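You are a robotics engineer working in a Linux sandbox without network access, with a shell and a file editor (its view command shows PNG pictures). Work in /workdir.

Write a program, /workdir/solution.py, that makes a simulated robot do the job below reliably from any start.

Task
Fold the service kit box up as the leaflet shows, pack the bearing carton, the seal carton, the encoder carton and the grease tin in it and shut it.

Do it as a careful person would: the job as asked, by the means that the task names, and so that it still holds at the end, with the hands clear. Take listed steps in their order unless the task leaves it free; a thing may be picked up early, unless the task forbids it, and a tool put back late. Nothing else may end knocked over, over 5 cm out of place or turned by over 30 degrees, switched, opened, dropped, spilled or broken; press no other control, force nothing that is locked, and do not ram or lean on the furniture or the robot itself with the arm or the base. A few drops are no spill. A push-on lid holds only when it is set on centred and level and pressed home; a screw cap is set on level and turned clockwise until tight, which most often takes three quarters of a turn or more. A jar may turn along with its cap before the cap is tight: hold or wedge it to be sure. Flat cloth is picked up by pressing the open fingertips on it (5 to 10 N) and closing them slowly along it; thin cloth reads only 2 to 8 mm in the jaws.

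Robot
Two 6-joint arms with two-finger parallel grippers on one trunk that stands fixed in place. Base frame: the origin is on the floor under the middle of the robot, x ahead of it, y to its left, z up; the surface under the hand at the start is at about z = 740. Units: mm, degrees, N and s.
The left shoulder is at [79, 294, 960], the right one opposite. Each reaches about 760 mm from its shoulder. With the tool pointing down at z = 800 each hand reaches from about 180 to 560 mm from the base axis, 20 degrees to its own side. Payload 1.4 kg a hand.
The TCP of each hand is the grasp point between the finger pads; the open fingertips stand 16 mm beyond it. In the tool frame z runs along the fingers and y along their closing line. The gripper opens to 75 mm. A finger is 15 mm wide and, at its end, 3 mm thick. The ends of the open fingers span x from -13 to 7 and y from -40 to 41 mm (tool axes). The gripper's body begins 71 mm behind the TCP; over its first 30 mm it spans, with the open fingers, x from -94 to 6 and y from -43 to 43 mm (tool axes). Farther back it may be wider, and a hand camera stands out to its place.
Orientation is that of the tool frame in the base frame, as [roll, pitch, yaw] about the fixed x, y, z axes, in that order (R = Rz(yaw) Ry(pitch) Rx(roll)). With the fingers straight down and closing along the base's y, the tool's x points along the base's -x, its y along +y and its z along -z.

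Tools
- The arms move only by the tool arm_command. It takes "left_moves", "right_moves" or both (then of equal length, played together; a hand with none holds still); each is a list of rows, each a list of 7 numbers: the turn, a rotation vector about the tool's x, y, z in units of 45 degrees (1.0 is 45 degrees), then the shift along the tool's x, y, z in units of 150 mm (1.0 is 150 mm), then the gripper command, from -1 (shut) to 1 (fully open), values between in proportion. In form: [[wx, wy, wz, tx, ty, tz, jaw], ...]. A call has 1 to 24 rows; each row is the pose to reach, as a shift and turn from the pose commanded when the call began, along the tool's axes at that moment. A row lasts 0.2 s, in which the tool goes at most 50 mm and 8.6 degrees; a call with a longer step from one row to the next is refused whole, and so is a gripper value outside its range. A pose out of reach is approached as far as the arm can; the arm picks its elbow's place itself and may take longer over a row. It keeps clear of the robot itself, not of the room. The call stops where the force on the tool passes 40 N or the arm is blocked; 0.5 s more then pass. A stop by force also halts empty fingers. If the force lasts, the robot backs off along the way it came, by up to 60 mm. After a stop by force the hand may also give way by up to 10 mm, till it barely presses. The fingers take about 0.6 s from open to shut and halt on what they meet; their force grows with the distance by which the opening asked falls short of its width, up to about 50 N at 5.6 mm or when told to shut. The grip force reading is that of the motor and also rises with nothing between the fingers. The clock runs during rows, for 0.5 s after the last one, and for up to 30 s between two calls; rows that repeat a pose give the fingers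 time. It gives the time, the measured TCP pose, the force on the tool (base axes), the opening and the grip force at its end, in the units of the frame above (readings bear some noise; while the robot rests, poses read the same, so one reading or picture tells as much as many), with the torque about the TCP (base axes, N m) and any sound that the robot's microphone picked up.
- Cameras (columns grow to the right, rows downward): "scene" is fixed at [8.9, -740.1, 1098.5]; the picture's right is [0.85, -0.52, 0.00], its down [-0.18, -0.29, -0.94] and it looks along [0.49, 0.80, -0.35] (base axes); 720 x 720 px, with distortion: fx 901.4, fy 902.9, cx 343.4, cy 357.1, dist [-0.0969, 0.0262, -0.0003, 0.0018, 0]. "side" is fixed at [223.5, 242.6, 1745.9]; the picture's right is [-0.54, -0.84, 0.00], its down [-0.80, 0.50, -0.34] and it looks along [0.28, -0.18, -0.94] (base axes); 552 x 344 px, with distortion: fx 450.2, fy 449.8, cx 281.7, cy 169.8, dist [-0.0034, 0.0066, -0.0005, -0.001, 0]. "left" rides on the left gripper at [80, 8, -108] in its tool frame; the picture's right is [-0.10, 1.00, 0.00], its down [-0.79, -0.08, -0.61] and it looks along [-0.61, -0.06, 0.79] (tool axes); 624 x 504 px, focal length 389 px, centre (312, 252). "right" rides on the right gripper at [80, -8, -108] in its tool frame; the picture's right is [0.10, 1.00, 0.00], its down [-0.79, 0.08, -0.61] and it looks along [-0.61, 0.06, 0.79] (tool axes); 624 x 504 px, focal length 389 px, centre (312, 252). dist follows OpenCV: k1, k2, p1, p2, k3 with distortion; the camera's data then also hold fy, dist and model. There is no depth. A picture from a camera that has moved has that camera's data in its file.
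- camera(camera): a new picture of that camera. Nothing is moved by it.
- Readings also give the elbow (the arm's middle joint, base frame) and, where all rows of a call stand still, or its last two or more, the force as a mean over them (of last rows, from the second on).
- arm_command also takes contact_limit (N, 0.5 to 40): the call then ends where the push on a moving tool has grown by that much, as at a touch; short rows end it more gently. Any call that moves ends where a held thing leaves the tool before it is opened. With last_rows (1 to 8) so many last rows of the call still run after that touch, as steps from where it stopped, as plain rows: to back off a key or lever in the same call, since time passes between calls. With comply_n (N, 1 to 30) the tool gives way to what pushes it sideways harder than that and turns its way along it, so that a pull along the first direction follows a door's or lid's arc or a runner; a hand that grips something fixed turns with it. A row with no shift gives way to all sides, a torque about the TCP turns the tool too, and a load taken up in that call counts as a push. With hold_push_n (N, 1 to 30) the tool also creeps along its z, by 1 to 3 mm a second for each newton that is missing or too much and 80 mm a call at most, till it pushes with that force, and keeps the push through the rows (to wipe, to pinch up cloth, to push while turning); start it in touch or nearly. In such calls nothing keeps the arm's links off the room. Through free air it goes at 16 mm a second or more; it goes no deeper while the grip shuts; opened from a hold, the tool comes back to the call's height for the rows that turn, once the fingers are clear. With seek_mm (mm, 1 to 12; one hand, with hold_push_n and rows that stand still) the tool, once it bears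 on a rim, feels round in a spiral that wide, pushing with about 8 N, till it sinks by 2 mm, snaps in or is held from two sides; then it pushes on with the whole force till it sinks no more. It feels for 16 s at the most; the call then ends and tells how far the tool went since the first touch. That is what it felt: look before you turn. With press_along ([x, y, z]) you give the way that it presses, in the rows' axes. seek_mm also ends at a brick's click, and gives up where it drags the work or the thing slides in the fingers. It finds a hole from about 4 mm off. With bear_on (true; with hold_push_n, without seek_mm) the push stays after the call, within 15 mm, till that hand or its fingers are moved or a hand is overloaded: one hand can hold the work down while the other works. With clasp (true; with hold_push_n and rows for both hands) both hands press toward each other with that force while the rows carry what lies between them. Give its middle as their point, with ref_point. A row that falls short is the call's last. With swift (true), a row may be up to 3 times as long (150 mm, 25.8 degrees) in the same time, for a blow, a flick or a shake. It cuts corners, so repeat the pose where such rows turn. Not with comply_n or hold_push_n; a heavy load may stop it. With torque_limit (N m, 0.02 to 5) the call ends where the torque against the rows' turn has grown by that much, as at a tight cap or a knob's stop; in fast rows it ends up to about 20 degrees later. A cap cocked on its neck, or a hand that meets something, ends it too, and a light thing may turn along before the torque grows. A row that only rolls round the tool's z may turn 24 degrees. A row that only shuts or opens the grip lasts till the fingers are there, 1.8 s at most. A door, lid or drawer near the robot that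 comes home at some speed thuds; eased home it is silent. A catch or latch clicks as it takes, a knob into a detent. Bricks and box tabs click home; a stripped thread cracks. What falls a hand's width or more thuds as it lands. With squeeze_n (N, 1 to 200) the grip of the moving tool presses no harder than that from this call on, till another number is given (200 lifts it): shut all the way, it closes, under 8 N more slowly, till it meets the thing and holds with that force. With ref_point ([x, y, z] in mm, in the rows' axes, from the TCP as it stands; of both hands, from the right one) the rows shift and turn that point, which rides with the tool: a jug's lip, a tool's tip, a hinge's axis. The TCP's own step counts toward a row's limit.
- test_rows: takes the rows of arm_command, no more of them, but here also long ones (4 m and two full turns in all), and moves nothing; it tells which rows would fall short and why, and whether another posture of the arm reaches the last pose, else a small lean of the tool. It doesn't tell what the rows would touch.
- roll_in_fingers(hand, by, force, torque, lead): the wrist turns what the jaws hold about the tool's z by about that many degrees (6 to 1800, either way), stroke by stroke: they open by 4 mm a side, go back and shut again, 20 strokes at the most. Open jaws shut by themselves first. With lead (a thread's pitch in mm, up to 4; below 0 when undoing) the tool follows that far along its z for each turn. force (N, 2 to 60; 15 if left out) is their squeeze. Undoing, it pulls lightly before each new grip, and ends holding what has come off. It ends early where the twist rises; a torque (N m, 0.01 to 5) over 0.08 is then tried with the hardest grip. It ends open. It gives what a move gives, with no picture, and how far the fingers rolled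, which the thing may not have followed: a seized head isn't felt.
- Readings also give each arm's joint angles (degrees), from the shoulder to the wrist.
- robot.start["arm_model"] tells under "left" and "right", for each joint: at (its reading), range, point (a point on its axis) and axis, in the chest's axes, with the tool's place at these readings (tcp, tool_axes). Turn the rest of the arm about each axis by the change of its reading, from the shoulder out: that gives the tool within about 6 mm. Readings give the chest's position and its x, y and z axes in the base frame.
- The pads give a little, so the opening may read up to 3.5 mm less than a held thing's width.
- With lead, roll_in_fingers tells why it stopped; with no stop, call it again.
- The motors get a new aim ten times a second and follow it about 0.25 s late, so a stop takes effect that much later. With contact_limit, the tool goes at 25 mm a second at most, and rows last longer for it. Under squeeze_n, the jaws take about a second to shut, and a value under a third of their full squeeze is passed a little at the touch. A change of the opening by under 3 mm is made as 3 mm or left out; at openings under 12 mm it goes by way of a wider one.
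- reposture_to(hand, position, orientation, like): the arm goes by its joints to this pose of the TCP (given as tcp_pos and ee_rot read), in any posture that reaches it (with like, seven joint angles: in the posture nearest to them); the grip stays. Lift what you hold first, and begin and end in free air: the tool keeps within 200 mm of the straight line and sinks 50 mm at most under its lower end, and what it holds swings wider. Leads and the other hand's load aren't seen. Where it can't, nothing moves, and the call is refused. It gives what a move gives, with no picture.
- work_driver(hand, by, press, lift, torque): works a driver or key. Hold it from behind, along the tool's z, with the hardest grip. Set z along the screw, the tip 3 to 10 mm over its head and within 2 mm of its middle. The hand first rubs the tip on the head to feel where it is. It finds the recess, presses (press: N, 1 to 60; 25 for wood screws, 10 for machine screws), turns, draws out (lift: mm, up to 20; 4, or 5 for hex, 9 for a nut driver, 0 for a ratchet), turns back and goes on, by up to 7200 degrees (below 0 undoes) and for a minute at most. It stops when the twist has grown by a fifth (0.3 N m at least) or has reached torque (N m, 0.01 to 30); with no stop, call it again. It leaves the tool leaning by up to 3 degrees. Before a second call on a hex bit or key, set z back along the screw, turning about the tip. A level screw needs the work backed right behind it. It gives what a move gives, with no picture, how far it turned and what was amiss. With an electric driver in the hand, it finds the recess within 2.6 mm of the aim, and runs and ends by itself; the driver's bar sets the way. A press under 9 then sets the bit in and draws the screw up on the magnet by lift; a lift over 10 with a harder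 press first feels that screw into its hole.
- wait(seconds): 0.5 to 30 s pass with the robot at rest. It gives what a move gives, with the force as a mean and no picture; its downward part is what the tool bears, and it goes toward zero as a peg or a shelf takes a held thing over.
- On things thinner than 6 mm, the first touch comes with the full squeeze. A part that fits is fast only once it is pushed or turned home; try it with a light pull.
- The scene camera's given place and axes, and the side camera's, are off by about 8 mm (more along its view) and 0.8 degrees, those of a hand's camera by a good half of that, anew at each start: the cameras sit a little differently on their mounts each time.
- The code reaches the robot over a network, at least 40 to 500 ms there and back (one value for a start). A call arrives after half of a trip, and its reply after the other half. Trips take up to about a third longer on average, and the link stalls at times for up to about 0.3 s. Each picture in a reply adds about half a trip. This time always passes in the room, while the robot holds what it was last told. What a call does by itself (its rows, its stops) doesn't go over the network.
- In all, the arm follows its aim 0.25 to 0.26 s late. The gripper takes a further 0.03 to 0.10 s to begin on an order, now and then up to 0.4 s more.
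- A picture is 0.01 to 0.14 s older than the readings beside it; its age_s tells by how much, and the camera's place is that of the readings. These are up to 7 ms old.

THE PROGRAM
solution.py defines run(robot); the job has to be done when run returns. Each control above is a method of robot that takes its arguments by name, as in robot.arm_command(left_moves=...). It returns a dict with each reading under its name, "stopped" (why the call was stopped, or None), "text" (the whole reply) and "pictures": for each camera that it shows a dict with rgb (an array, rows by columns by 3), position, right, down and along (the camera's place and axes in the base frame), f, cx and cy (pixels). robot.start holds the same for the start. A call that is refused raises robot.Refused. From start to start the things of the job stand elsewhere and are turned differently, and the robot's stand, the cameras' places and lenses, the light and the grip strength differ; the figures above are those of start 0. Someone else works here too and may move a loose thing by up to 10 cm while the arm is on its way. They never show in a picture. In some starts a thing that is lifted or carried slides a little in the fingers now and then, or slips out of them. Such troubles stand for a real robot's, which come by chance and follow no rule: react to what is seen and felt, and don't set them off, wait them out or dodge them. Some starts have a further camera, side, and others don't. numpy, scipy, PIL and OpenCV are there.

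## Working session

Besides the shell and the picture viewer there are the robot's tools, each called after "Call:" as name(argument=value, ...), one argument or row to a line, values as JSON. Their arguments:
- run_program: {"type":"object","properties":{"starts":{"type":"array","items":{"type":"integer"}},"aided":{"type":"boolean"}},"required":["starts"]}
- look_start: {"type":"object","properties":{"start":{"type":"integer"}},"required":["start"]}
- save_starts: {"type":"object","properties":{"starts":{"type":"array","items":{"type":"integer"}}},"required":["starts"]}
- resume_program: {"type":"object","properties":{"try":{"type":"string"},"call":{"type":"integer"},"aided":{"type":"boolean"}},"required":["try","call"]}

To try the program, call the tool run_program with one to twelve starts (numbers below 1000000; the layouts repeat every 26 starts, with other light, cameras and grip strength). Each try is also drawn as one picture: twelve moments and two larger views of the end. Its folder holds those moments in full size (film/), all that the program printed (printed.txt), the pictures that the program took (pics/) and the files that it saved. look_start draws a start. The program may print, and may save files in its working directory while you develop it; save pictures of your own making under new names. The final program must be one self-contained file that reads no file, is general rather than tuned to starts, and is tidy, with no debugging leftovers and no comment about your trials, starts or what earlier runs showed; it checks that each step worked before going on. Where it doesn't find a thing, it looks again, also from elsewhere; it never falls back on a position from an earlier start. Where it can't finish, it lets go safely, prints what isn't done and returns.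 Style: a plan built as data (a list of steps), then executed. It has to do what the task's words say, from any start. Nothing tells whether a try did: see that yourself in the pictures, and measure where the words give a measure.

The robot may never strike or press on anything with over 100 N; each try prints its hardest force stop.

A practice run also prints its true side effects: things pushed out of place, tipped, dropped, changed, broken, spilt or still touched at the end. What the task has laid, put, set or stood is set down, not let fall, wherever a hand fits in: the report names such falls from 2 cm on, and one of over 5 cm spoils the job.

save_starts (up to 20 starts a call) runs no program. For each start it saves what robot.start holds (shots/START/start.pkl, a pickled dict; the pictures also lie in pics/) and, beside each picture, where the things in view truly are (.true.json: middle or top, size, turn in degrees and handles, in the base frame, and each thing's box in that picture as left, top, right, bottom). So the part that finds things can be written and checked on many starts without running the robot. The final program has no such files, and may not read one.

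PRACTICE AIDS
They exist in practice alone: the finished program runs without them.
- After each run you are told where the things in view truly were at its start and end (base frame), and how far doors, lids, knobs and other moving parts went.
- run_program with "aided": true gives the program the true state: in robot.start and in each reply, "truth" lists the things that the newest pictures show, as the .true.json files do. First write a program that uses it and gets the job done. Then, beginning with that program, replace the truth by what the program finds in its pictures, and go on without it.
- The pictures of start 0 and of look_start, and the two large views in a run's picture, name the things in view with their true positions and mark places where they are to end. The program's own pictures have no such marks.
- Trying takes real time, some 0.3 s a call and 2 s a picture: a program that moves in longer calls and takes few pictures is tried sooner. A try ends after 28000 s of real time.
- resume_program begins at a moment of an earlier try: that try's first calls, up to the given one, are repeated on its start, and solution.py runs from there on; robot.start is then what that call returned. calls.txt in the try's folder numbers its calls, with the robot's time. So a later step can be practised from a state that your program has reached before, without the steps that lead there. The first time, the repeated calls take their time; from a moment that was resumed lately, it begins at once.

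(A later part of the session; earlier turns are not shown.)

```bash
cd /workdir; ls; wc -l dev/*.py; cat tmp/full.txt; cat tmp/body.txt
```

```text
dev
old
old2
pics
runs
shots
solution.py
start0
tmp
    15 dev/cal1.py
    38 dev/cal2.py
    11 dev/cal3.py
    20 dev/coll.py
    66 dev/core0.py
    33 dev/dbg.py
     6 dev/ed.py
    55 dev/exp0.py
    45 dev/fake.py
    21 dev/kin0.py
     6 dev/lg.py
    36 dev/old_shape.py
   137 dev/p1_math.py
    43 dev/p1b_shape.py
   179 dev/p2_robot.py
   134 dev/p3_box.py
   205 dev/p4_see.py
   207 dev/p5_belief.py
    46 dev/p5b_find.py
   160 dev/p6_plan.py
   367 dev/p7_job.py
   121 dev/p7a_slide.py
   217 dev/p7b_fold.py
   219 dev/p7c_hem.py
   175 dev/p7d_lid.py
    95 dev/p7e_pack.py
    47 dev/p7f_main.py
    43 dev/replay.py
    16 dev/sheet.py
    11 dev/snaps.py
    26 dev/util.py
    20 dev/vis.py
    46 dev/x1.py
   124 dev/x2.py
    59 dev/x3.py
  3049 total
job.survey()
job.spy.say('LEFT',[str(s) for s in carry_out(job,make_plan(job))])
global ATTEMPTS
job.survey()
plan=make_plan(job); k=[str(s) for s in plan].index('roll inner')
left=carry_out(job,plan[:k]); ATTEMPTS=1
job.spy.say('LEFT',[str(s) for s in left or carry_out(job,plan[k:k+1])])
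```

```bash
cd /workdir/dev; cat p7_job.py p7b_fold.py
```

```text
# ----------------------------------------------------------------- the job

LEVEL = vec(1, 1, 0)
LOST = 0.25  # the misfit above which the box is searched for
# Where the left hand looks round from: its place, its camera's side, its lean and its roll. The right hand mirrors it.
SURVEY = (((390, 150, 990), 180, 20, 0), ((330, 280, 990), 235, 15, 0), ((330, 240, 900), 120, 5, -15), ((400, 130, 880), 190, 12, -25))


class Job:
    """The robot, what it believes about the room, and the moves that all steps share."""

    def __init__(self, robot):
        self.body = Body(robot)
        self.arms = self.body.arms
        self.belief = Belief(self.body)
        self.fixed = [name for name in robot.start["pictures"] if name not in HANDS]
        self.things, self.held, self.edge = {}, {}, 0.0

    @property
    def box(self):
        return self.belief.box

    def look(self, *cameras, folds=None, moved=2.0):
        """See where the box is, which may have moved a little, and how far the creases named in `folds` are folded.
        If the pictures speak against the result, the fixed cameras are asked too, and then the box is searched for."""
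        belief, folds = self.belief, folds or {}
        views = [belief.view(name) for name in dict.fromkeys(cameras + ("scene",) * bool(folds))]
        before = belief.x.copy(), belief.cov.copy()
        if belief.follow(views, folds, moved) < LOST:
            return views
        views += [belief.view(name) for name in self.fixed if name not in [view.name for view in views]]
        for searching in ([], [view for view in views if view.name in self.fixed], views):
            belief.x, belief.cov = before[0].copy(), before[1].copy()
            if searching:
                belief.search(searching, [self.box], 140, 40)
            if belief.follow(views, folds, 5) < LOST:
                return views
        belief.x, belief.cov = before
        belief.refresh(views)
        raise Trouble("the box does not look as it should")

    def lookouts(self, places):
        """Take the hands to such of the places as are free, one after another."""
        for (place, facing, lean, roll), (hand, s) in product(places, zip(HANDS, (1, -1))):
            goal = Goal(vec(*place) * (1, s, 1), tool_axes(s * facing, lean, s * roll), OPEN, np.zeros(3))
            if rank(self.body, [Way(hand, [goal])], self.blocks(), self.edge) and self.go(hand, self.arms[hand].joints_for(goal), OPEN):
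                yield hand

    def look_round(self):
        """Pictures from the survey's places."""
        for hand in self.lookouts(SURVEY):
            view = self.belief.view(hand)
            self.belief.fit(view, (40, 24, 16, 10, 6, 4, 3))
            self.belief.refresh([view])
            yield view

    def review(self, creases):
        """After trouble: see with all cameras where the box lies and what became of the creases in work."""
        self.look(*self.fixed, *self.lookouts(SURVEY[:1]), folds=creases, moved=8)

    def survey(self):
        """Find the blank, learn from it how far the arms and cameras are off, and find what else is on the table."""
        belief = self.belief
        views = [belief.view(name, picture) for name, picture in self.body.robot.start["pictures"].items()]
        belief.search(views, [Box(vec(430, 0), yaw) for yaw in (0, 180)], 260, 88)
        views += self.look_round()
        belief.refresh(views)
        self.edge = table_edge(views)
        self.things["leaflet"] = find_leaflet(views, self.edge)
        for name in SIZES:
            self.spot(name, views)
        return views

    def spot(self, name, views, near=WORK_MIDDLE, span=640):
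        """Note where pictures show a thing. False if they don't."""
        thing = find_thing(views, name, near, span, TABLE)
        if thing and self.box.holds(thing.centre):
            thing = find_thing(views, name, thing.centre, 12, TABLE + CARD)
        if thing:
            self.things[name] = thing
        return bool(thing)

    def find(self, name):
        """Find a thing anew: from where the cameras are, and else from the survey's places."""
        if not self.spot(name, [self.belief.view(camera) for camera in (*self.fixed, *HANDS)]):
            if not any(self.spot(name, [view]) for view in self.look_round()):
                raise Trouble("it is not found")

    def blocks(self, without=(), box=None):
        things = [block for name, block in self.things.items() if name not in without]
        return panel_blocks(box or self.box, without) + things

    def plan(self, ways, box, without=()):
        ways = rank(self.body, ways, self.blocks(without, box), self.edge)
        if not ways:
            raise Trouble("it is out of reach")
        return ways

    def go(self, hand, end, jaw):
        """The jaws close before the way, or open after it."""
        arm, held = self.arms[hand], self.held.get(hand)
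        blocks, narrow = [replace(b, half=b.half + 22 * bool(held)) for b in self.blocks([held])], min(jaw, arm.jaw)
        way = route(self.body, hand, end, arm.width if held else narrow, blocks)
        if way is None:
            return False
        stops = [(inverse(hand, *arm.commanded), narrow)] * int(narrow < arm.jaw) + [(q, narrow) for q in way]
        if not self.body.play({hand: stops + [(end, jaw)] * int(narrow < jaw)}, carrying=bool(held)):
            raise Trouble(f"the {hand} arm was stopped on its way")
        arm.settle()
        return True

    def rest(self, hand):
        arm = self.arms[hand]
        if np.abs(inverse(hand, *arm.commanded) - REST[hand]).max() > 1:
            if not self.go(hand, REST[hand], arm.jaw if self.held.get(hand) else OPEN):
                raise Trouble(f"the {hand} arm has no clear way back")

    def travel(self, hand, goal):
        """Through free air to a goal."""
        end = self.arms[hand].joints_for(goal)
        if not self.go(hand, end, goal.jaw):
            self.rest(hand)
            if not self.go(hand, end, goal.jaw):
                raise Trouble(f"the {hand} arm has no clear way there")
        self.arms[hand].goal = goal

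    def make_room(self, way):
        """Take the other arm back if it stands near where this one is to work."""
        idle = self.arms[other(way.hand)]
        if ball_gaps(way.balls, balls(idle.name, idle.q, idle.jaw)).min() < 70:
            self.rest(idle.name)

    def approach(self, way):
        """Go to where a way begins, and see whether the box still lies as it did."""
        before = self.box
        self.travel(way.hand, way.goals[0])
        self.look(way.hand)
        if before.distance(self.box) > 25:
            raise Trouble("the box is not where it was")

    def move(self, hand, *goals, **options):
        self.follow({hand: goals}, **options)

    def follow(self, paths, **options):
        if not self.body.follow(paths, **options):
            raise Trouble(self.body.reply["stopped"] or "a pose was out of reach")

    def land(self, hand, touching, pressing):
        """Come down gently on something hard."""
        self.move(hand, touching.shifted(6 * EZ), step=15)
        self.move(hand, touching, touching.toward(pressing, 0.4), step=5)
        self.move(hand, pressing, step=12)

    def miss(self, hand, goal):
        return goal.point - self.arms[hand].at(goal.offset)

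    def aim(self, hand, goal, within=1.2):
        """Go to a goal and take out what the joints' friction leaves. Returns that correction."""
        arm, told = self.arms[hand], goal
        self.move(hand, goal, step=20)
        for _ in range(2):
            miss = self.miss(hand, goal)
            if np.linalg.norm(miss) < within:
                break
            if np.linalg.norm(miss) > 35:
                raise Trouble(f"the {hand} hand does not get to its place")
            told = told.shifted(0.8 * miss, axes=turned_by(0.6 * turn_of(goal.axes @ arm.pose()[1].T)) @ told.axes)
            self.move(hand, told)
        return told.point - goal.point

    def track(self, goals, shifts, gain=0.6, **options):
        """Go to one goal a hand. `shifts` gathers what the hands named in it fall short by."""
        self.follow({h: [g.shifted(shifts.get(h, 0))] for h, g in goals.items()}, **options)
        for h in shifts.keys() & goals.keys():
            shift = shifts[h] + gain * self.miss(h, goals[h])
            shifts[h] = shift * 25 / max(np.linalg.norm(shift), 25)

    def let_go(self):
        """Set down what is held, ease off, open and take both hands back."""
        for hand, arm in self.arms.items():
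            arm.commanded = (arm.read_tcp, arm.read_axes)
            arm.settle()
            if self.held.pop(hand, None) and arm.width > 20:
                self.body.move(hand, arm.goal.shifted((TABLE - arm.at()[2]) * EZ), step=10, contact_limit=12)
            eased, rise = replace(arm.goal, jaw=min(arm.width + 24, OPEN)), np.clip(TABLE + 150 - arm.at()[2], 0, 90)
            back = eased.shifted(-0.5 * rise * eased.axes[:, 2])
            self.body.move(hand, eased, eased, back, back.shifted(0.6 * rise * EZ))
        for hand in HANDS + HANDS:
            with suppress(Trouble):
                self.go(hand, REST[hand], OPEN)


@dataclass
class Step:
    """A line of the plan. It offers ways for a working hand and for a helping one, does its work by the
    best of them, and is done when its panel stays folded by `least` degrees. It aims at `angle`."""
    name: str
    angle: float = 0.0
    least: float = 0.0
    comfort = 4.5  # the cost of its ways above which a better place for the box is sought

    def __str__(self):
        return f"{type(self).__name__.lower()} {self.name}"

    def done(self, job):
        return job.box.angles[self.name] > self.least

    def outcome(self, box):
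        return box.folded({self.name: max(self.angle, box.angles[self.name])})

    def touched(self):
        return family(self.name)

    def creases(self):
        """The creases that it bends, and the angles between which they may come to rest."""
        return {self.name: (-5, 110)}

    def prepare(self, job):
        pass

    def helpers(self, job, box):
        return []

    def mismatch(self, worker, helper):
        return 0.0

    def choose(self, job, box):
        workers, helpers = job.plan(self.workers(job, box), box, self.touched()), self.helpers(job, box)
        if not helpers:
            return workers[:1]
        return best_pair(workers[:30], self.rank_helpers(job, helpers, box), self.mismatch)

    def rank_helpers(self, job, ways, box):
        return job.plan(ways, box)


class Crease:
    """A place on a crease, and the hand's stance over it: jaws across the crease."""

    def __init__(self, box, name, along, camera=1, lean=0.0):
        panel = PANELS[name]
        r, t = box.frames()[panel.parent]
        self.name, self.stance, self.camera, self.lean = name, (along, camera, lean), camera, lean
        self.point = r @ (panel.pivot + along * np.abs(panel.axis)) + t
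        self.axis, self.up = r @ panel.axis, r[:, 2]
        self.out = np.cross(self.up, self.axis)
        self.upright = np.column_stack([camera * self.axis, -camera * self.out, -self.up]) @ rot(EY, -lean)

    def on(self, box):
        return Crease(box, self.name, *self.stance)

    def ray(self, angle):
        return self.out * cosd(angle) + self.up * sind(angle)

    def axes(self, roll):
        """The hand's body rolls toward the inside of the fold."""
        return rot(self.axis, roll) @ self.upright

    def inner_tip(self, width):
        return tip_point(self.lean, self.camera * width / 2)

    def outer_tip(self, width):
        return tip_point(self.lean, -self.camera * width / 2)


def stances(box, name, places, leans=(-25, -10, 0, 15, 30, 42)):
    for along, camera, lean in product(places, (1, -1), leans):
        crease = Crease(box, name, along, camera, lean)
        for hand in HANDS:
            yield hand, crease, 0.4 * abs(lean - 10) / 30


def crease_moment(name, angle):
    """N mm that it takes to fold a crease this far."""
    length = np.ptp(PANELS[name].outline @ PANELS[name].axis)
    stiffness = 0.025 if name == "top" else 0.04 if PANELS[name].axis[0] else 0.092
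    return length * min(stiffness * min(angle, 0.38 * angle + 10.5), 2.0)


SPRING_BACK = 0.65  # the share of a fold beyond its elastic part that stays


def overfold(rest):
    """How far a crease has to go for it to spring back to `rest`."""
    return rest / SPRING_BACK + 17


# ----------------------------------------------------------- holding the box

def tip_point(lean, across=0.0):
    """The corner of the fingertips that touches first."""
    return vec(np.interp(lean, (-5, 5), (-5, 6)), across, TIP)


def pin_ways(box, spots, push=np.zeros(3)):
    """Ways to press the open fingertips on card that lies flat. A spot is u, v and the force."""
    ways = []
    for facing, lean in product(range(0, 360, 24), (-20, 0, 18, 32, 43)):
        axes = tool_axes(box.yaw + facing, lean)
        for (u, v, weight), hand in product(spots, HANDS):
            down = Goal(box.at(u, v), axes, OPEN, tip_point(lean), -weight * EZ)
            ways.append(Way(hand, [down.slack().shifted(75 * EZ), bracing(down, push), down], abs(lean - 10) / 100, (u, v)))
    return ways


def pin(job, way):
    job.approach(way)
    down = replace(way.goals[-1], point=job.box.at(*way.detail))
    job.move(way.hand, down.slack().shifted(8 * EZ), down.slack(), down, step=20)
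    miss = job.miss(way.hand, down)
    if abs(miss[2]) > 12:
        raise Trouble("the holding hand did not land on the card")
    return down.shifted(-miss * LEVEL)


def unpin(job, hand, down):
    job.move(hand, down.slack(), down.slack().shifted(75 * EZ), step=40)


def bracing(down, force):
    """The holding hand's goal while the other one pushes on the box with `force`."""
    return replace(down, force=down.force - 0.7 * force * LEVEL)


def braced(job, hand, path, shift, down, **options):
    """One hand works while the other one holds against it. Returns how far the first falls short."""
    job.follow({hand: [g.shifted(shift) for g in path], other(hand): [bracing(down, g.force) for g in path]}, **options)
    return job.miss(hand, path[-1])


UPRIGHT = 12.0


def wall_grip(crease, box, jaw, beyond=0.0):
    """Fingers on both faces of a standing wall. They hold it up to `beyond` degrees nearer to upright."""
    crease, angle = crease.on(box), min(box.angles[crease.name] + beyond, 90)
    return Goal(crease.point + 24 * crease.ray(angle), crease.axes(angle - 90), jaw)


def drawn_back(goal, by):
    return goal.shifted(-by * goal.axes[:, 2], jaw=36)


def hold_ways(box, places):
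    ways = []
    for name in places:
        for hand, crease, cost in stances(box, name, places[name]):
            grip = wall_grip(crease, box, 36, UPRIGHT)
            ways.append(Way(hand, [grip.shifted(60 * EZ), grip], cost, crease))
    return ways


def hold(job, way):
    """Take the box by a wall. Returns the hand's goal."""
    job.approach(way)
    grip = wall_grip(way.detail, job.box, 36, UPRIGHT)
    grip = grip.shifted(job.aim(way.hand, grip.shifted(40 * EZ)))
    job.move(way.hand, grip, step=20)
    job.move(way.hand, replace(grip, jaw=0), hold=3, squeeze_n=35)
    return replace(grip, jaw=0)


def release(job, hand, grip):
    free = grip.slack(jaw=36)
    job.move(hand, grip.slack(), free, free, free.shifted(60 * EZ))


# ------------------------------------------------- the sides, wings and flap

STARTED = 30.0


def flap_of(name):
    """How far a panel's edge is from its crease, and the places along the crease where it can be worked."""
    return {"side": (WALL, (-55, -28, 0, 28, 55)), "wing": (43.8, (205, 228, 250)),
            "flap": (44.4, (-30, 0, 30))}[name[:4]]


def over_foot(crease, foot, height, roll=0.0):
    return Goal(foot + height * crease.up, crease.axes(roll), OPEN, crease.inner_tip(OPEN))


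class Pinch(Step):
    """The inner finger stands on the parent panel. The outer one is squeezed to the panel's
    edge and takes it up as the hand rolls."""
    comfort = 2.2

    @staticmethod
    def path(crease, inside, begin, weight=24.0):
        length, foot, path = flap_of(crease.name)[0], crease.point - inside * crease.out + CARD / 2 * crease.up, []
        below = min(length * sind(begin), 16)
        for angle in np.arange(begin, 100, 5):
            span = crease.point + length * crease.ray(angle) - CARD / 2 * crease.ray(angle + 90) - foot
            width = math.sqrt(span @ span - below ** 2)
            roll = math.degrees(math.atan2(span @ crease.up, span @ crease.out) - math.atan2(below, width))
            lift = crease_moment(crease.name, angle - 0.7 * begin) / length * crease.ray(angle + 90)
            if roll < 40:
                path.append(Goal(foot, crease.axes(roll), 0, crease.inner_tip(width), -weight * crease.up, np.cross(span, lift) / 1000))
        return [replace(path[0], moment=np.cross(12 * crease.out, path[0].force) / 1000)] + path[1:]

    def workers(self, job, box):
        (length, places), ways = flap_of(self.name), []
        for hand, crease, cost in stances(box, self.name, places):
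            path = [replace(g, jaw=length + 10) for g in self.path(crease, OPEN - length - 7, 10)]
            ways.append(Way(hand, [over_foot(crease, path[0].point, h, -2.3) for h in (70, 0)] + path[:2] + path[-1:], cost, crease))
        return ways

    def act(self, job, way):
        job.approach(way)
        hand, arm, length = way.hand, job.arms[way.hand], flap_of(self.name)[0]
        begin, crease = max(job.box.angles[self.name], 0), way.detail.on(job.box)
        foot = self.path(crease, OPEN - length * cosd(begin) - 7, begin)[0].point
        shift = job.aim(hand, over_foot(crease, foot, 8 + length * sind(begin), -2.3)) * LEVEL
        stand = over_foot(crease, foot + shift, 0, -2.3)
        both = replace(stand, force=-13 * crease.up, moment=np.cross(25 * crease.out, -13 * crease.up) / 1000)
        job.land(hand, stand, both)
        job.move(hand, replace(both, jaw=0, offset=crease.inner_tip(OPEN - 10), force=both.force - 2 * crease.out), hold=2, squeeze_n=5)
        job.note("touch", hand, crease)
        if arm.width > length * cosd(begin) + 3:
            path = self.path(crease, arm.width - length * cosd(begin), begin)
            shift = (arm.at(crease.inner_tip(arm.width)) - path[0].point) * LEVEL
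            job.move(hand, path[0].shifted(shift), step=12)
            for part in (path[:1], path[1:4], path[4:7], path[7:]):
                if part and not job.body.move(hand, *(g.shifted(shift) for g in part), turn=6, step=30, squeeze_n=18):
                    break
                job.note("roll", hand, crease)
        foot = arm.at(crease.inner_tip(arm.width))
        job.move(hand, replace(over_foot(crease, foot, 0, 15), force=-5 * crease.up), *(over_foot(crease, foot, h) for h in (8, 70)))
        job.look(hand, folds={self.name: (begin - 5, 80)})


@dataclass
class Fold(Step):
    """The inner finger stands on the parent panel. The jaws close on a panel that has been started, first on its
    edge and then on its outer face, so that their opening sets its angle. It is taken as far as `end`."""
    end: float = 135.0
    comfort = 1.4

    def path(self, crease, inside, begin):
        length, foot, path = flap_of(crease.name)[0], crease.point - inside * crease.out + CARD / 2 * crease.up, []
        for angle in np.linspace(begin, self.end if inside > 40 else min(self.end, 135), 9):
            roll = np.interp(angle, (begin, max(begin + 35, 110), 150, 172), (0, 38, 38, 30))
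            line, face = crease.ray(roll), crease.ray(angle - 90)
            width = ((crease.point - foot) @ face + CARD / 2) / (line @ face) + 1.5 * sind(roll)
            if angle - roll < 90:
                width = (crease.point + length * crease.ray(angle) + CARD / 2 * face - foot) @ line
            width, (weight, pull) = min(width, OPEN), (20, 3) if angle < 115 else (16, 5)
            path.append(Goal(foot, crease.axes(roll), width - 1.5, crease.inner_tip(width), -weight * crease.up - pull * crease.out))
        return path

    def reach_in(self, angle):
        """How far inside the crease the inner finger can stand while the outer one clears the panel's edge."""
        return min(OPEN - 8 - flap_of(self.name)[0] * cosd(angle), 48)

    def workers(self, job, box):
        ways, begin = [], max(box.angles[self.name], 35)
        for hand, crease, cost in stances(box, self.name, flap_of(self.name)[1]):
            path = self.path(crease, self.reach_in(begin), begin)
            ways.append(Way(hand, [over_foot(crease, path[0].point, 70), path[0], path[3], path[5], path[-1]], cost, crease))
        return ways

    def act(self, job, way):
        job.approach(way)
        hand, begin, crease = way.hand, job.box.angles[self.name], way.detail.on(job.box)
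        foot = self.path(crease, self.reach_in(begin), begin)[0].point
        shift = job.aim(hand, over_foot(crease, foot, flap_of(self.name)[0] * sind(begin) + 8)) * LEVEL
        stand = over_foot(crease, foot + shift, 0)
        job.land(hand, stand, replace(stand, force=-10 * crease.up))
        landed = job.arms[hand].at(stand.offset)
        path = self.path(crease, (crease.point - landed) @ crease.out, begin)
        path, back = [g.shifted(crease.axis * ((landed - g.point) @ crease.axis)) for g in path], []
        job.note("stand", hand, crease)
        for part in (path[:1], path[1:3], path[3:5], path[5:7], path[7:8], path[8:], path[8:]):
            if not job.body.move(hand, *part, step=20, turn=4, squeeze_n=30):
                break
            job.note("at w%.1f" % part[-1].jaw, hand, crease)
            back = [replace(part[0], force=0.75 * part[0].force)] + back[:2]
        job.move(hand, *back, replace(over_foot(crease, path[0].point, 0), force=-4 * crease.up),
                 *(over_foot(crease, path[0].point + 6 * crease.out, height) for height in (10, 75)))
        job.look(hand, folds={self.name: (begin - 5, 110)})


class Press(Step):
    """The shut fingers push a standing side far over, so that it stays upright. The other hand holds the box down."""

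    def goal(self, crease, rest, angle):
        """From where its ears meet the flat walls, a side resists much more, and is pressed more from above."""
        moment = crease_moment(self.name, angle) * np.clip((angle - rest) / 55, 0, 1) + np.interp(angle, (136, 148), (0, 420))
        lever, off = np.interp(angle, (90, 130), (39, 43)), 4.5 + 14 * sind(max(100 - angle, 0))
        point = crease.point + lever * crease.ray(angle) - off * crease.ray(angle + 90)
        return Goal(point, crease.axes(-6), 0, tip_point(crease.lean), moment / lever * crease.ray(angle + np.interp(angle, (125, 148), (90, 104))))

    def beside(self, crease, rest):
        return self.goal(crease, rest, rest).shifted(12 * crease.out)

    def creases(self):
        return {self.name: (60, 100), tuple(family(self.name)[1:]): (-35, 0)}

    def workers(self, job, box):
        ways, rest = [], box.angles[self.name]
        for hand, crease, cost in stances(box, self.name, flap_of(self.name)[1]):
            beside = self.beside(crease, rest)
            ways.append(Way(hand, [beside.shifted(45 * EZ), beside, *(self.goal(crease, rest, a) for a in (100, 130, 155))], cost, crease))
        return ways

    def helpers(self, job, box):
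        inward = -Crease(box, self.name, 0).out
        far = np.sign(inward @ box.axes[:, 0])
        return pin_ways(box, [(far * u, v, 16) for u in (0, 45) for v in (-110, -40, 40, 110)], 8 * inward)

    def mismatch(self, worker, helper):
        return ((helper.detail[1] - worker.detail.stance[0]) / 90) ** 2

    def act(self, job, worker, helper):
        hand, down = worker.hand, pin(job, helper)
        job.approach(worker)
        rest, crease = job.box.angles[self.name], worker.detail.on(job.box)
        end, beside = overfold(self.angle) + (rest > 78) * 4, self.beside(crease, rest)
        shift = job.aim(hand, beside)
        for angle in (*np.arange(rest + 10, 130, 12), 136, 146, end, end, end):
            miss = braced(job, hand, [self.goal(crease, rest, angle)], shift, down, step=15)
            shift = shift + 0.7 * np.clip(miss if angle < 140 else miss * EZ, -10, 10)
            job.note("%.0f" % angle, hand, crease)
        eased = self.goal(crease, rest, 115).slack()
        job.follow({hand: [self.goal(crease, rest, 130), eased, eased.shifted(45 * EZ)], helper.hand: [down]}, step=20)
        job.look(hand, folds=self.creases())
        unpin(job, helper.hand, down)


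# ----------------------------------------------------------------- the ears

class Twist(Step):
    """Pinch an ear and twist it in, while the other hand holds the box down."""

    def goal(self, box, grip, angle, jaw):
        """The fingers come down along the crease and lie on both faces of the ear."""
        camera, lean = grip
        crease = Crease(box, self.name, 119 * np.sign(PANELS[self.name].outline[0, 0]))
        down, ray = -np.sign(crease.axis[2]) * crease.axis, crease.ray(angle)
        axes = np.column_stack([camera * ray, camera * np.cross(down, ray), down]) @ rot(EY, -lean)
        return Goal(crease.point + 40 * ray, axes, jaw)

    def creases(self):
        return {self.name: (-15, 115), PANELS[self.name].parent: (70, 98)}

    def sweep(self, box, ahead):
        """Where the twist begins and ends. The jaws may come down `ahead` of the ear, which their closing then turns."""
        rest = box.angles[self.name]
        return rest + ahead, overfold(self.angle) + (rest > 45) * min((self.angle - rest) / 2, 10)

    def workers(self, job, box):
        ways = []
        for ahead, camera, lean in product((0, 25)[:1 + (box.angles[self.name] < 45)], (1, -1), (-30, -15, 0, 15, 30)):
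            begin, end = self.sweep(box, ahead)
            turns = (begin, 45 + ahead), (max(begin, 45), 3), (self.angle, 26), (110, 3), (end, 3)
            goals = [self.goal(box, (camera, lean), *turn) for turn in turns]
            goals = [goals[0].shifted(65 * EZ), *goals, goals[2].shifted(65 * EZ)]
            ways += [Way(hand, goals, ahead / 60 + abs(lean) / 60, ((camera, lean), ahead)) for hand in HANDS]
        return ways

    def helpers(self, job, box):
        return pin_ways(box, [(u, -np.sign(PANELS[self.name].pivot[1]) * v, 14) for u in (-45, 0, 45) for v in (30, 110, 160)])

    def mismatch(self, worker, helper):
        return np.linalg.norm(helper.goals[-1].point - worker.goals[3].point) / 300

    def act(self, job, worker, helper):
        hand, (grip, ahead), down = worker.hand, worker.detail, pin(job, helper)
        job.approach(worker)
        (begin, end), eased = self.sweep(job.box, ahead), self.angle + 18
        at = partial(self.goal, job.box, grip)
        astride = at(begin, 45 + ahead)
        shift = job.aim(hand, astride.shifted(34 * EZ))
        job.move(hand, astride.shifted(shift), step=15)
        job.move(hand, astride.shifted(shift, jaw=0), hold=3, squeeze_n=30)
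        job.note("  pinched", job.arms[hand].width)
        job.move(hand, *[at(angle, 0) for angle in np.linspace(begin, end, int(end - begin) // 8 + 1)], turn=8.4, hold=12)
        job.note("  twisted", job.arms[hand].width, job.arms[hand].load.round(), job.spy.angles())
        job.move(hand, *[at(angle, 0) for angle in np.linspace(end, eased, 7)], turn=8.4)
        job.move(hand, at(eased, 26), at(eased, 26), at(self.angle, 26), at(self.angle, 26).shifted(65 * EZ))
        job.look(hand, folds=self.creases())
        unpin(job, helper.hand, down)
```

```bash
cd /workdir/dev; cat p7a_slide.py p7c_hem.py
```

```text
# --------------------------------------------------------- sliding the box

def carried(goal, box, there):
    """A goal that has moved with the box."""
    turn = rot(EZ, there.yaw - box.yaw)
    return replace(goal, point=there.at(0, 0) + turn @ (goal.point - box.at(0, 0)), axes=turn @ goal.axes)


HANDLES = {"side+": (-35, 0, 35), "side-": (-35, 0, 35), "wing+": (225,), "wing-": (225,), "flap": (0,)}


def slide(job, goal):
    """Take the box by a panel that stands up, and slide it to a place or a part of the way."""
    box = job.box
    walls = {n: places for n, places in HANDLES.items() if box.angles[n] > 55 and ("side" in n or box.angles["back"] < 5)}
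    grips = job.plan(hold_ways(box, walls), box, walls) if walls else []
    for share in (1, 0.6, 0.3):
        there = box.toward(goal, share)
        later = lambda w: [carried(g, box, b) for g in w.goals for b in (box.toward(there, 0.5), there)]
        ways = [replace(w, goals=w.goals + later(w), cost=w.cost + 2 * ("side" not in w.detail.name)) for w in grips]
        ways = rank(job.body, ways, list(job.things.values()), job.edge)
        if ways:
            break
    else:
        raise Trouble("the box cannot be slid")
    way, hand = ways[0], ways[0].hand
    job.note("slide", hand, way.detail.name, way.detail.stance, "%.1f" % way.cost)
    job.rest(other(hand))
    hold(job, way)
    end = wall_grip(way.detail, there, 0, UPRIGHT).shifted(-job.miss(hand, wall_grip(way.detail, job.box, 0, UPRIGHT)))
    job.move(hand, end, step=15, turn=3)
    release(job, hand, end.shifted(job.aim(hand, end, 2.5)))
    job.belief.expect_place(there, 10)
    job.look(hand, "scene")
    turn = rot(EZ, job.box.yaw - box.yaw)
    for thing in job.things.values():
        if box.holds(thing.centre):
            thing.centre, thing.axes = job.box.at(0, 0) + turn @ (thing.centre - box.at(0, 0)), turn @ thing.axes


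def crowding(job, box, there):
    """How unwelcome a place for the box is, for the table's edge and what stands in the way."""
    def overlaps(b):
        points = b.outline()
        gaps = [t.gaps(points * LEVEL + (TABLE + 2) * EZ).min() for t in job.things.values() if not box.holds(t.centre)]
        return np.array(gaps)

    fixed = np.array([name not in CELLS for name, t in job.things.items() if not box.holds(t.centre)])
    least = np.min([overlaps(box.toward(there, share)) for share in (0.25, 0.5, 0.75, 1)], 0)
    struck = least < np.minimum(overlaps(box) - 1, np.where(fixed, 25, 8))
    points = there.outline()
    overhang = min(there.centre[0] - 65, points[:, 0].mean() - 70) < job.edge or points[:, 0].min() < 175
    return (struck * np.where(fixed, PROHIBITIVE, 1.5)).sum() + PROHIBITIVE * overhang


GOOD_ENOUGH = 4.5


def effort(job, step, box):
    """The chosen ways for a step, and their cost."""
    try:
        ways = step.choose(job, box)
    except Trouble:
        return 2 * PROHIBITIVE, None
    return sum(w.cost for w in ways), ways


def rough_effort(job, step, box, places):
    """A quick estimate of a step's cost with the box at each of the places."""
    workers, helpers = step.workers(job, box), step.helpers(job, box)
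    costs = [strain_elsewhere(job.arms[h], workers, box, places) for h in HANDS]
    if helpers:
        costs = [c + strain_elsewhere(job.arms[other(h)], helpers, box, places) for c, h in zip(costs, HANDS)]
    return np.minimum(*costs)


def better_place(job, steps, present):
    """A place for the box that suits the next step, and if it can be those after it."""
    box = job.box
    if all(box.angles[name] < 55 for name in HANDLES):
        return None
    places = np.array(list(product(range(330, 520, 25), range(-160, 161, 40), np.arange(-45, 46, 15) + 180 * round(box.yaw / 180))), float)
    boxes = [replace(box, centre=p[:2], yaw=p[2]) for p in places]
    extra = np.array([crowding(job, box, b) + box.distance(b) / 250 for b in boxes])
    keep = np.nonzero(extra < PROHIBITIVE)[0]
    rough, later = rough_effort(job, steps[0], box, places[keep]), steps[0].outcome(box)
    keep, rough = keep[rough < PROHIBITIVE], rough[rough < PROHIBITIVE]
    if not len(keep):
        return None
    for step in steps[1:4]:
        extra[keep] += 0.3 * np.minimum(rough_effort(job, step, later, places[keep]), 2 * GOOD_ENOUGH)
        later = step.outcome(later)
    best, lowest, tried = None, np.inf, []
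    for k in keep[np.argsort(rough + extra[keep])]:
        if len(tried) >= (8 if best else 25):
            break
        if all(boxes[k].distance(b) > 45 for b in tried):
            tried.append(boxes[k])
            cost = effort(job, steps[0], boxes[k])[0]
            if cost < min(0.75 * present, PROHIBITIVE) and cost + extra[k] < lowest:
                best, lowest = boxes[k], cost + extra[k]
    return best


def arrange(job, steps, comfort):
    """Ways for the first of the steps. The box is slid to a better place first if they are awkward."""
    cost, ways = effort(job, steps[0], job.box)
    for allowed in np.minimum(comfort + vec(0, 2, 4, 5), PROHIBITIVE):
        there = better_place(job, steps, cost) if cost > allowed else None
        if there is None:
            break
        job.note("awkward", steps[0], "%.1f" % cost, "to", there.centre, there.yaw)
        slide(job, there)
        cost, ways = effort(job, steps[0], job.box)
    if ways is None:
        raise Trouble("it is out of reach")
    job.note("==", steps[0], [(w.hand, getattr(w.detail, "stance", None) or str(w.detail)[-24:], round(float(w.cost), 1)) for w in ways])
    job.make_room(ways[-1])
    return ways


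# ----------------------------------------------------- the rolled front wall
# Its state is the front wall's angle and the curl: the sum of the two creases of its top.
# The first of these is the softer one and bends first.

FRONT_PANELS = ("front", "top", "inner", "side+", "side-", "front ear+", "front ear-")


def curled(box, wall, curl):
    top = min(0.83 * curl, 88)
    return box.folded({"front": wall, "top": top, "inner": curl - top})


class FrontStep(Step):
    """The helping hand holds the floor down behind the working one."""

    def helpers(self, job, box):
        spots = [(u, v, np.clip(800 / (HALF_V - v) + 4, 12, 25)) for u, v in product((-45, -15, 15, 45), (-5, 20, 45))]
        return pin_ways(box, spots, 14 * box.axes[:, 1])

    def creases(self):
        return {"front": (0, 95), "top": (15, 90), "inner": (0, 105)}

    def mismatch(self, worker, helper):
        return (helper.detail[1] / 45) ** 2 + ((helper.detail[0] - worker.detail.stance[0]) / 50) ** 2


class Curl(FrontStep):
    """The outer finger's pad pushes on the inner wall's edge and takes it off the table, by `least` millimetres."""
    EDGE_V = -192.2

    @classmethod
    def path(cls, box, crease):
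        def goal(curl):
            point = curled(box, 0, curl).on("inner", crease.stance[0], cls.EDGE_V, -1.5) - max(curl - 30, 0) / 8 * EZ
            force = 1.4 * crease_moment("top", 0.83 * curl) / 58 * crease.ray(curl + 90) - 8 * crease.ray(curl) + 2 * EZ * (0 < curl < 40)
            return Goal(point, crease.axes(curl * 0.3 - 6), OPEN, crease.outer_tip(OPEN), force)

        return [goal(0).slack().shifted(11 * crease.out)] + [goal(curl) for curl in np.linspace(0, 72, 7)]

    def done(self, job):
        return job.box.on("inner", 0, self.EDGE_V)[2] > TABLE + self.least

    def touched(self):
        return family("front")

    def creases(self):
        return {"front": (0, 25), "top": (0, 50)}

    def workers(self, job, box):
        ways = []
        for hand, crease, cost in stances(box, "front", (-15, 0, 15), (-20, -8, 8, 20, 32)):
            path = self.path(box, crease)
            ways.append(Way(hand, [path[0].shifted(60 * EZ), *path[:2], path[-1]], cost, crease))
        return ways

    def act(self, job, worker, helper):
        hand, down = worker.hand, pin(job, helper)
        job.approach(worker)
        crease = worker.detail.on(job.box)
        beside, *path = self.path(job.box, crease)
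        shift = job.aim(hand, beside.shifted(6 * EZ)) * LEVEL
        job.move(hand, beside.shifted(shift, force=-4 * EZ), path[0].shifted(shift, force=-4 * EZ - 3 * crease.out), step=8)
        job.note("touch", hand, crease)
        for part in ([replace(path[0], force=path[0].force - 4 * EZ)] + path[:4], path[4:6], path[-1:], path[-1:]):
            shift = shift + 0.8 * np.clip(braced(job, hand, part, shift, down, step=25) * LEVEL, -15, 15)
            job.note("", hand, crease)
        away = replace(worker.goals[0], point=beside.point + 75 * EZ + 15 * crease.out)
        job.follow({hand: [path[-1].slack().shifted(15 * crease.out), away], helper.hand: [down]}, step=45)
        job.look(hand, folds=self.creases())
        unpin(job, helper.hand, down)


class Hoist(FrontStep):
    """Take the inner wall by its faces, curl it over, and draw the front wall up by it."""

    @staticmethod
    def path(box, crease):
        def goal(wall, curl):
            point = curled(box, wall, curl).on("inner", crease.stance[0], -ROLL_V - 30)
            return Goal(point, crease.axes(np.clip(wall + curl - 90, -58, 18)), 0)

        first = box.angles["front"], box.angles["top"] + box.angles["inner"]
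        return [goal(*shape) for shape in (first, (10, 60), (8, 80), (5, 108), (25, 90), (45, 66), (62, 50), (45, 47), (30, 46))]

    def done(self, job):
        angles = job.box.angles
        return angles["front"] > self.least and angles["top"] + angles["inner"] > 33

    def outcome(self, box):
        return curled(box, self.angle, 46)

    def workers(self, job, box):
        ways = []
        for hand, crease, cost in stances(box, "front", (-15, 0, 15), (-20, -8, 8, 20, 32)):
            path = self.path(box, crease)
            goals = [drawn_back(path[0], 60), drawn_back(path[0], 0), path[3], path[6], drawn_back(path[-1], 45)]
            ways.append(Way(hand, goals, cost, crease))
        return ways

    def act(self, job, worker, helper):
        hand, down = worker.hand, pin(job, helper)
        job.approach(worker)
        path = self.path(job.box, worker.detail.on(job.box))
        shift = job.aim(hand, drawn_back(path[0], 35))
        job.move(hand, drawn_back(path[0], 0).shifted(shift), step=20)
        job.move(hand, path[0].shifted(shift), hold=3, squeeze_n=40)
        for part in (path[1:4], path[3:4], path[4:7], path[6:7]):
            shift = shift + 0.8 * np.clip(braced(job, hand, part, shift, down), -20, 20)
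            job.note("", hand, worker.detail)
        job.move(hand, *path[7:], *(drawn_back(path[-1], by) for by in (0, 0, 45)))
        job.look(hand, folds={"front": (0, 50), "top": (20, 60)})
        unpin(job, helper.hand, down)


class Roll(FrontStep):
    """Stand the front wall up, roll its inner wall in over the ears, and press the tabs home."""
    LEAN = -25.0
    # The hand's roll, the outer fingertip's height, the opening, and how hard the hand pushes inward and down.
    CLOSING = ((-66, 36, 66, 8, 2), (-54, 31, 61, 6, 3), (-43, 30, 57, 3, 4), (-30, 29, 51, 1, 6), (-16, 28, 45, 1, 7),
               (-4, 27, 37, 3, 7), (0, 24, 28, 5, 6), (0, 22, 18, 6, 5))
    # The opening, the squeeze that brings the tabs over their slots, and the press on the wall's top.
    LATCHING = ((0, 50, 0), (0, 13, 12), (0, 13, 22), (0, 13, 28), (0, 13, 33), (15, 13, 28), (15, 13, 33),
                (24, 13, 26), (0, 50, 14), (0, 13, 22), (0, 13, 33), (15, 13, 28), (15, 13, 33))

    @staticmethod
    def raising(box, crease):
        """The outer fingertip stands the front wall up, while the inner one passes over the inner wall."""
        path, rest = [], np.clip(box.angles["front"], 22, 60)
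        for wall in [*np.linspace(rest, 80, 8), 85]:
            normal, push = crease.ray(wall + 90), min(0.16 * (wall - rest), 0.06 * wall + 1.7)
            force = push * (normal - np.interp(wall, (45, 65), (0, 0.45)) * crease.ray(wall))
            path.append(Goal(crease.point + 45 * crease.ray(wall) - 1.5 * normal, crease.axes(-61 - wall / 12), OPEN, crease.outer_tip(OPEN), force))
        return [path[0].shifted(40 * crease.out)] + path

    def closing(self, crease):
        """The outer fingertip backs the front wall. The hand rolls about it and the jaws close,
        so that the inner fingertip bears on the inner wall's face and takes it round and down over the ears."""
        path = []
        for roll, high, width, inward, press in self.CLOSING:
            outer, axes = crease.point + high * EZ + CARD * crease.out, crease.axes(roll)
            span = axes @ (crease.inner_tip(width) - crease.outer_tip(width))
            path.append(Goal(outer, axes, width, crease.outer_tip(width), -inward * crease.out - press * EZ, np.cross(span, -press * EZ) / 1000))
        return path

    def latching(self, box, crease, jaw, press=0.0):
        """The hand leans over till its body bears on the wall's top."""
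        axes, tips, heel = Crease(box, "front", *crease.stance[:2], self.LEAN).axes(0), vec(-5, 0, TIP), vec(-94, 0, -71)
        lever = axes @ (heel - tips)
        return Goal(crease.point + (WALL + 3 - lever[2]) * EZ - 3.5 * crease.out, axes, jaw, tips,
                    -press * EZ - 4 * crease.out, np.cross(lever, -press * EZ) / 1000)

    def touched(self):
        return FRONT_PANELS

    def outcome(self, box):
        return box.folded({**dict.fromkeys(FRONT_PANELS, 90), "top": 80, "inner": 100})

    def done(self, job):
        return job.box.angles["front"] > 84 and job.box.angles["top"] + job.box.angles["inner"] > 165

    def workers(self, job, box):
        ways = []
        for camera, lean, hand in product((1, -1), (-8, 0, 8, 20, 32), HANDS):
            crease = Crease(box, "front", -40 * camera, camera, lean)
            up, close = self.raising(box, crease), self.closing(crease)
            goals = [up[0].shifted(20 * EZ + 15 * crease.out), up[1], up[-1], close[0], close[4], close[-1],
                     self.latching(box, crease, 10, 30), wall_grip(crease, self.outcome(box), 40).shifted(60 * EZ)]
            ways.append(Way(hand, goals, abs(lean) / 60, crease))
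        return ways

    def act(self, job, worker, helper):
        hand, arm, down = worker.hand, job.arms[worker.hand], pin(job, helper)
        job.approach(worker)
        box, crease = job.box, worker.detail.on(job.box)

        def check():
            tip = arm.at(crease.outer_tip(arm.width)) - crease.point
            if tip[2] > WALL - 2 or tip @ crease.out < -8:
                raise Trouble("the fingertip has slipped over the wall's top")

        start, *path = self.raising(box, crease)
        shift, turn = job.aim(hand, start), 0.0
        for goal in path:
            shift = shift + 0.6 * braced(job, hand, [goal], shift, down, step=12)
            job.note("", hand, crease)
        job.ck()
        job.body.sounds.clear()
        for goal in self.closing(crease):
            for _ in range(3):
                check()
                told = goal.shifted(shift, axes=rot(crease.axis, turn) @ goal.axes)
                job.follow({hand: [told], helper.hand: [bracing(down, goal.force)]}, step=15, squeeze_n=35)
                miss, lag = job.miss(hand, goal), turn_of(goal.axes @ arm.pose()[1].T) @ crease.axis
                shift, turn = np.clip(shift + 0.5 * miss, -30, 30), np.clip(turn + 0.6 * lag, -14, 14)
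                job.note("w%.0f" % goal.jaw, hand, crease)
                if np.radians(lag) * goal.jaw - miss[2] < 5:
                    break
        check()
        job.ck()
        leant = self.latching(box, crease, 18).shifted(5 * EZ)
        job.follow({hand: [goal.slack().shifted(shift * LEVEL / 2), leant], helper.hand: [down]}, step=15)
        shift = np.clip(job.miss(hand, leant), -8, 8) * LEVEL
        job.note("leant", hand, crease)
        for jaw, squeeze, press in self.LATCHING:
            if "click" not in job.body.sounds:
                job.body.move(hand, self.latching(box, crease, jaw, press).shifted(shift), step=15, hold=4 if squeeze > 20 else 1, squeeze_n=squeeze)
                job.note("w%d s%d p%d" % (jaw, squeeze, press), hand, crease)
        latched = "click" in job.body.sounds
        for name in FRONT_PANELS * latched:
            job.belief.assume([FOLD[name]], self.outcome(box).angles[name], 3.0)
        free = self.latching(box, crease, 40).slack().shifted(shift)
        job.move(hand, replace(free, jaw=arm.jaw), free, free, worker.goals[-1])
        unpin(job, helper.hand, down)
        if latched:
            job.look(hand, "scene")
        else:
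            job.review(self.creases())
```

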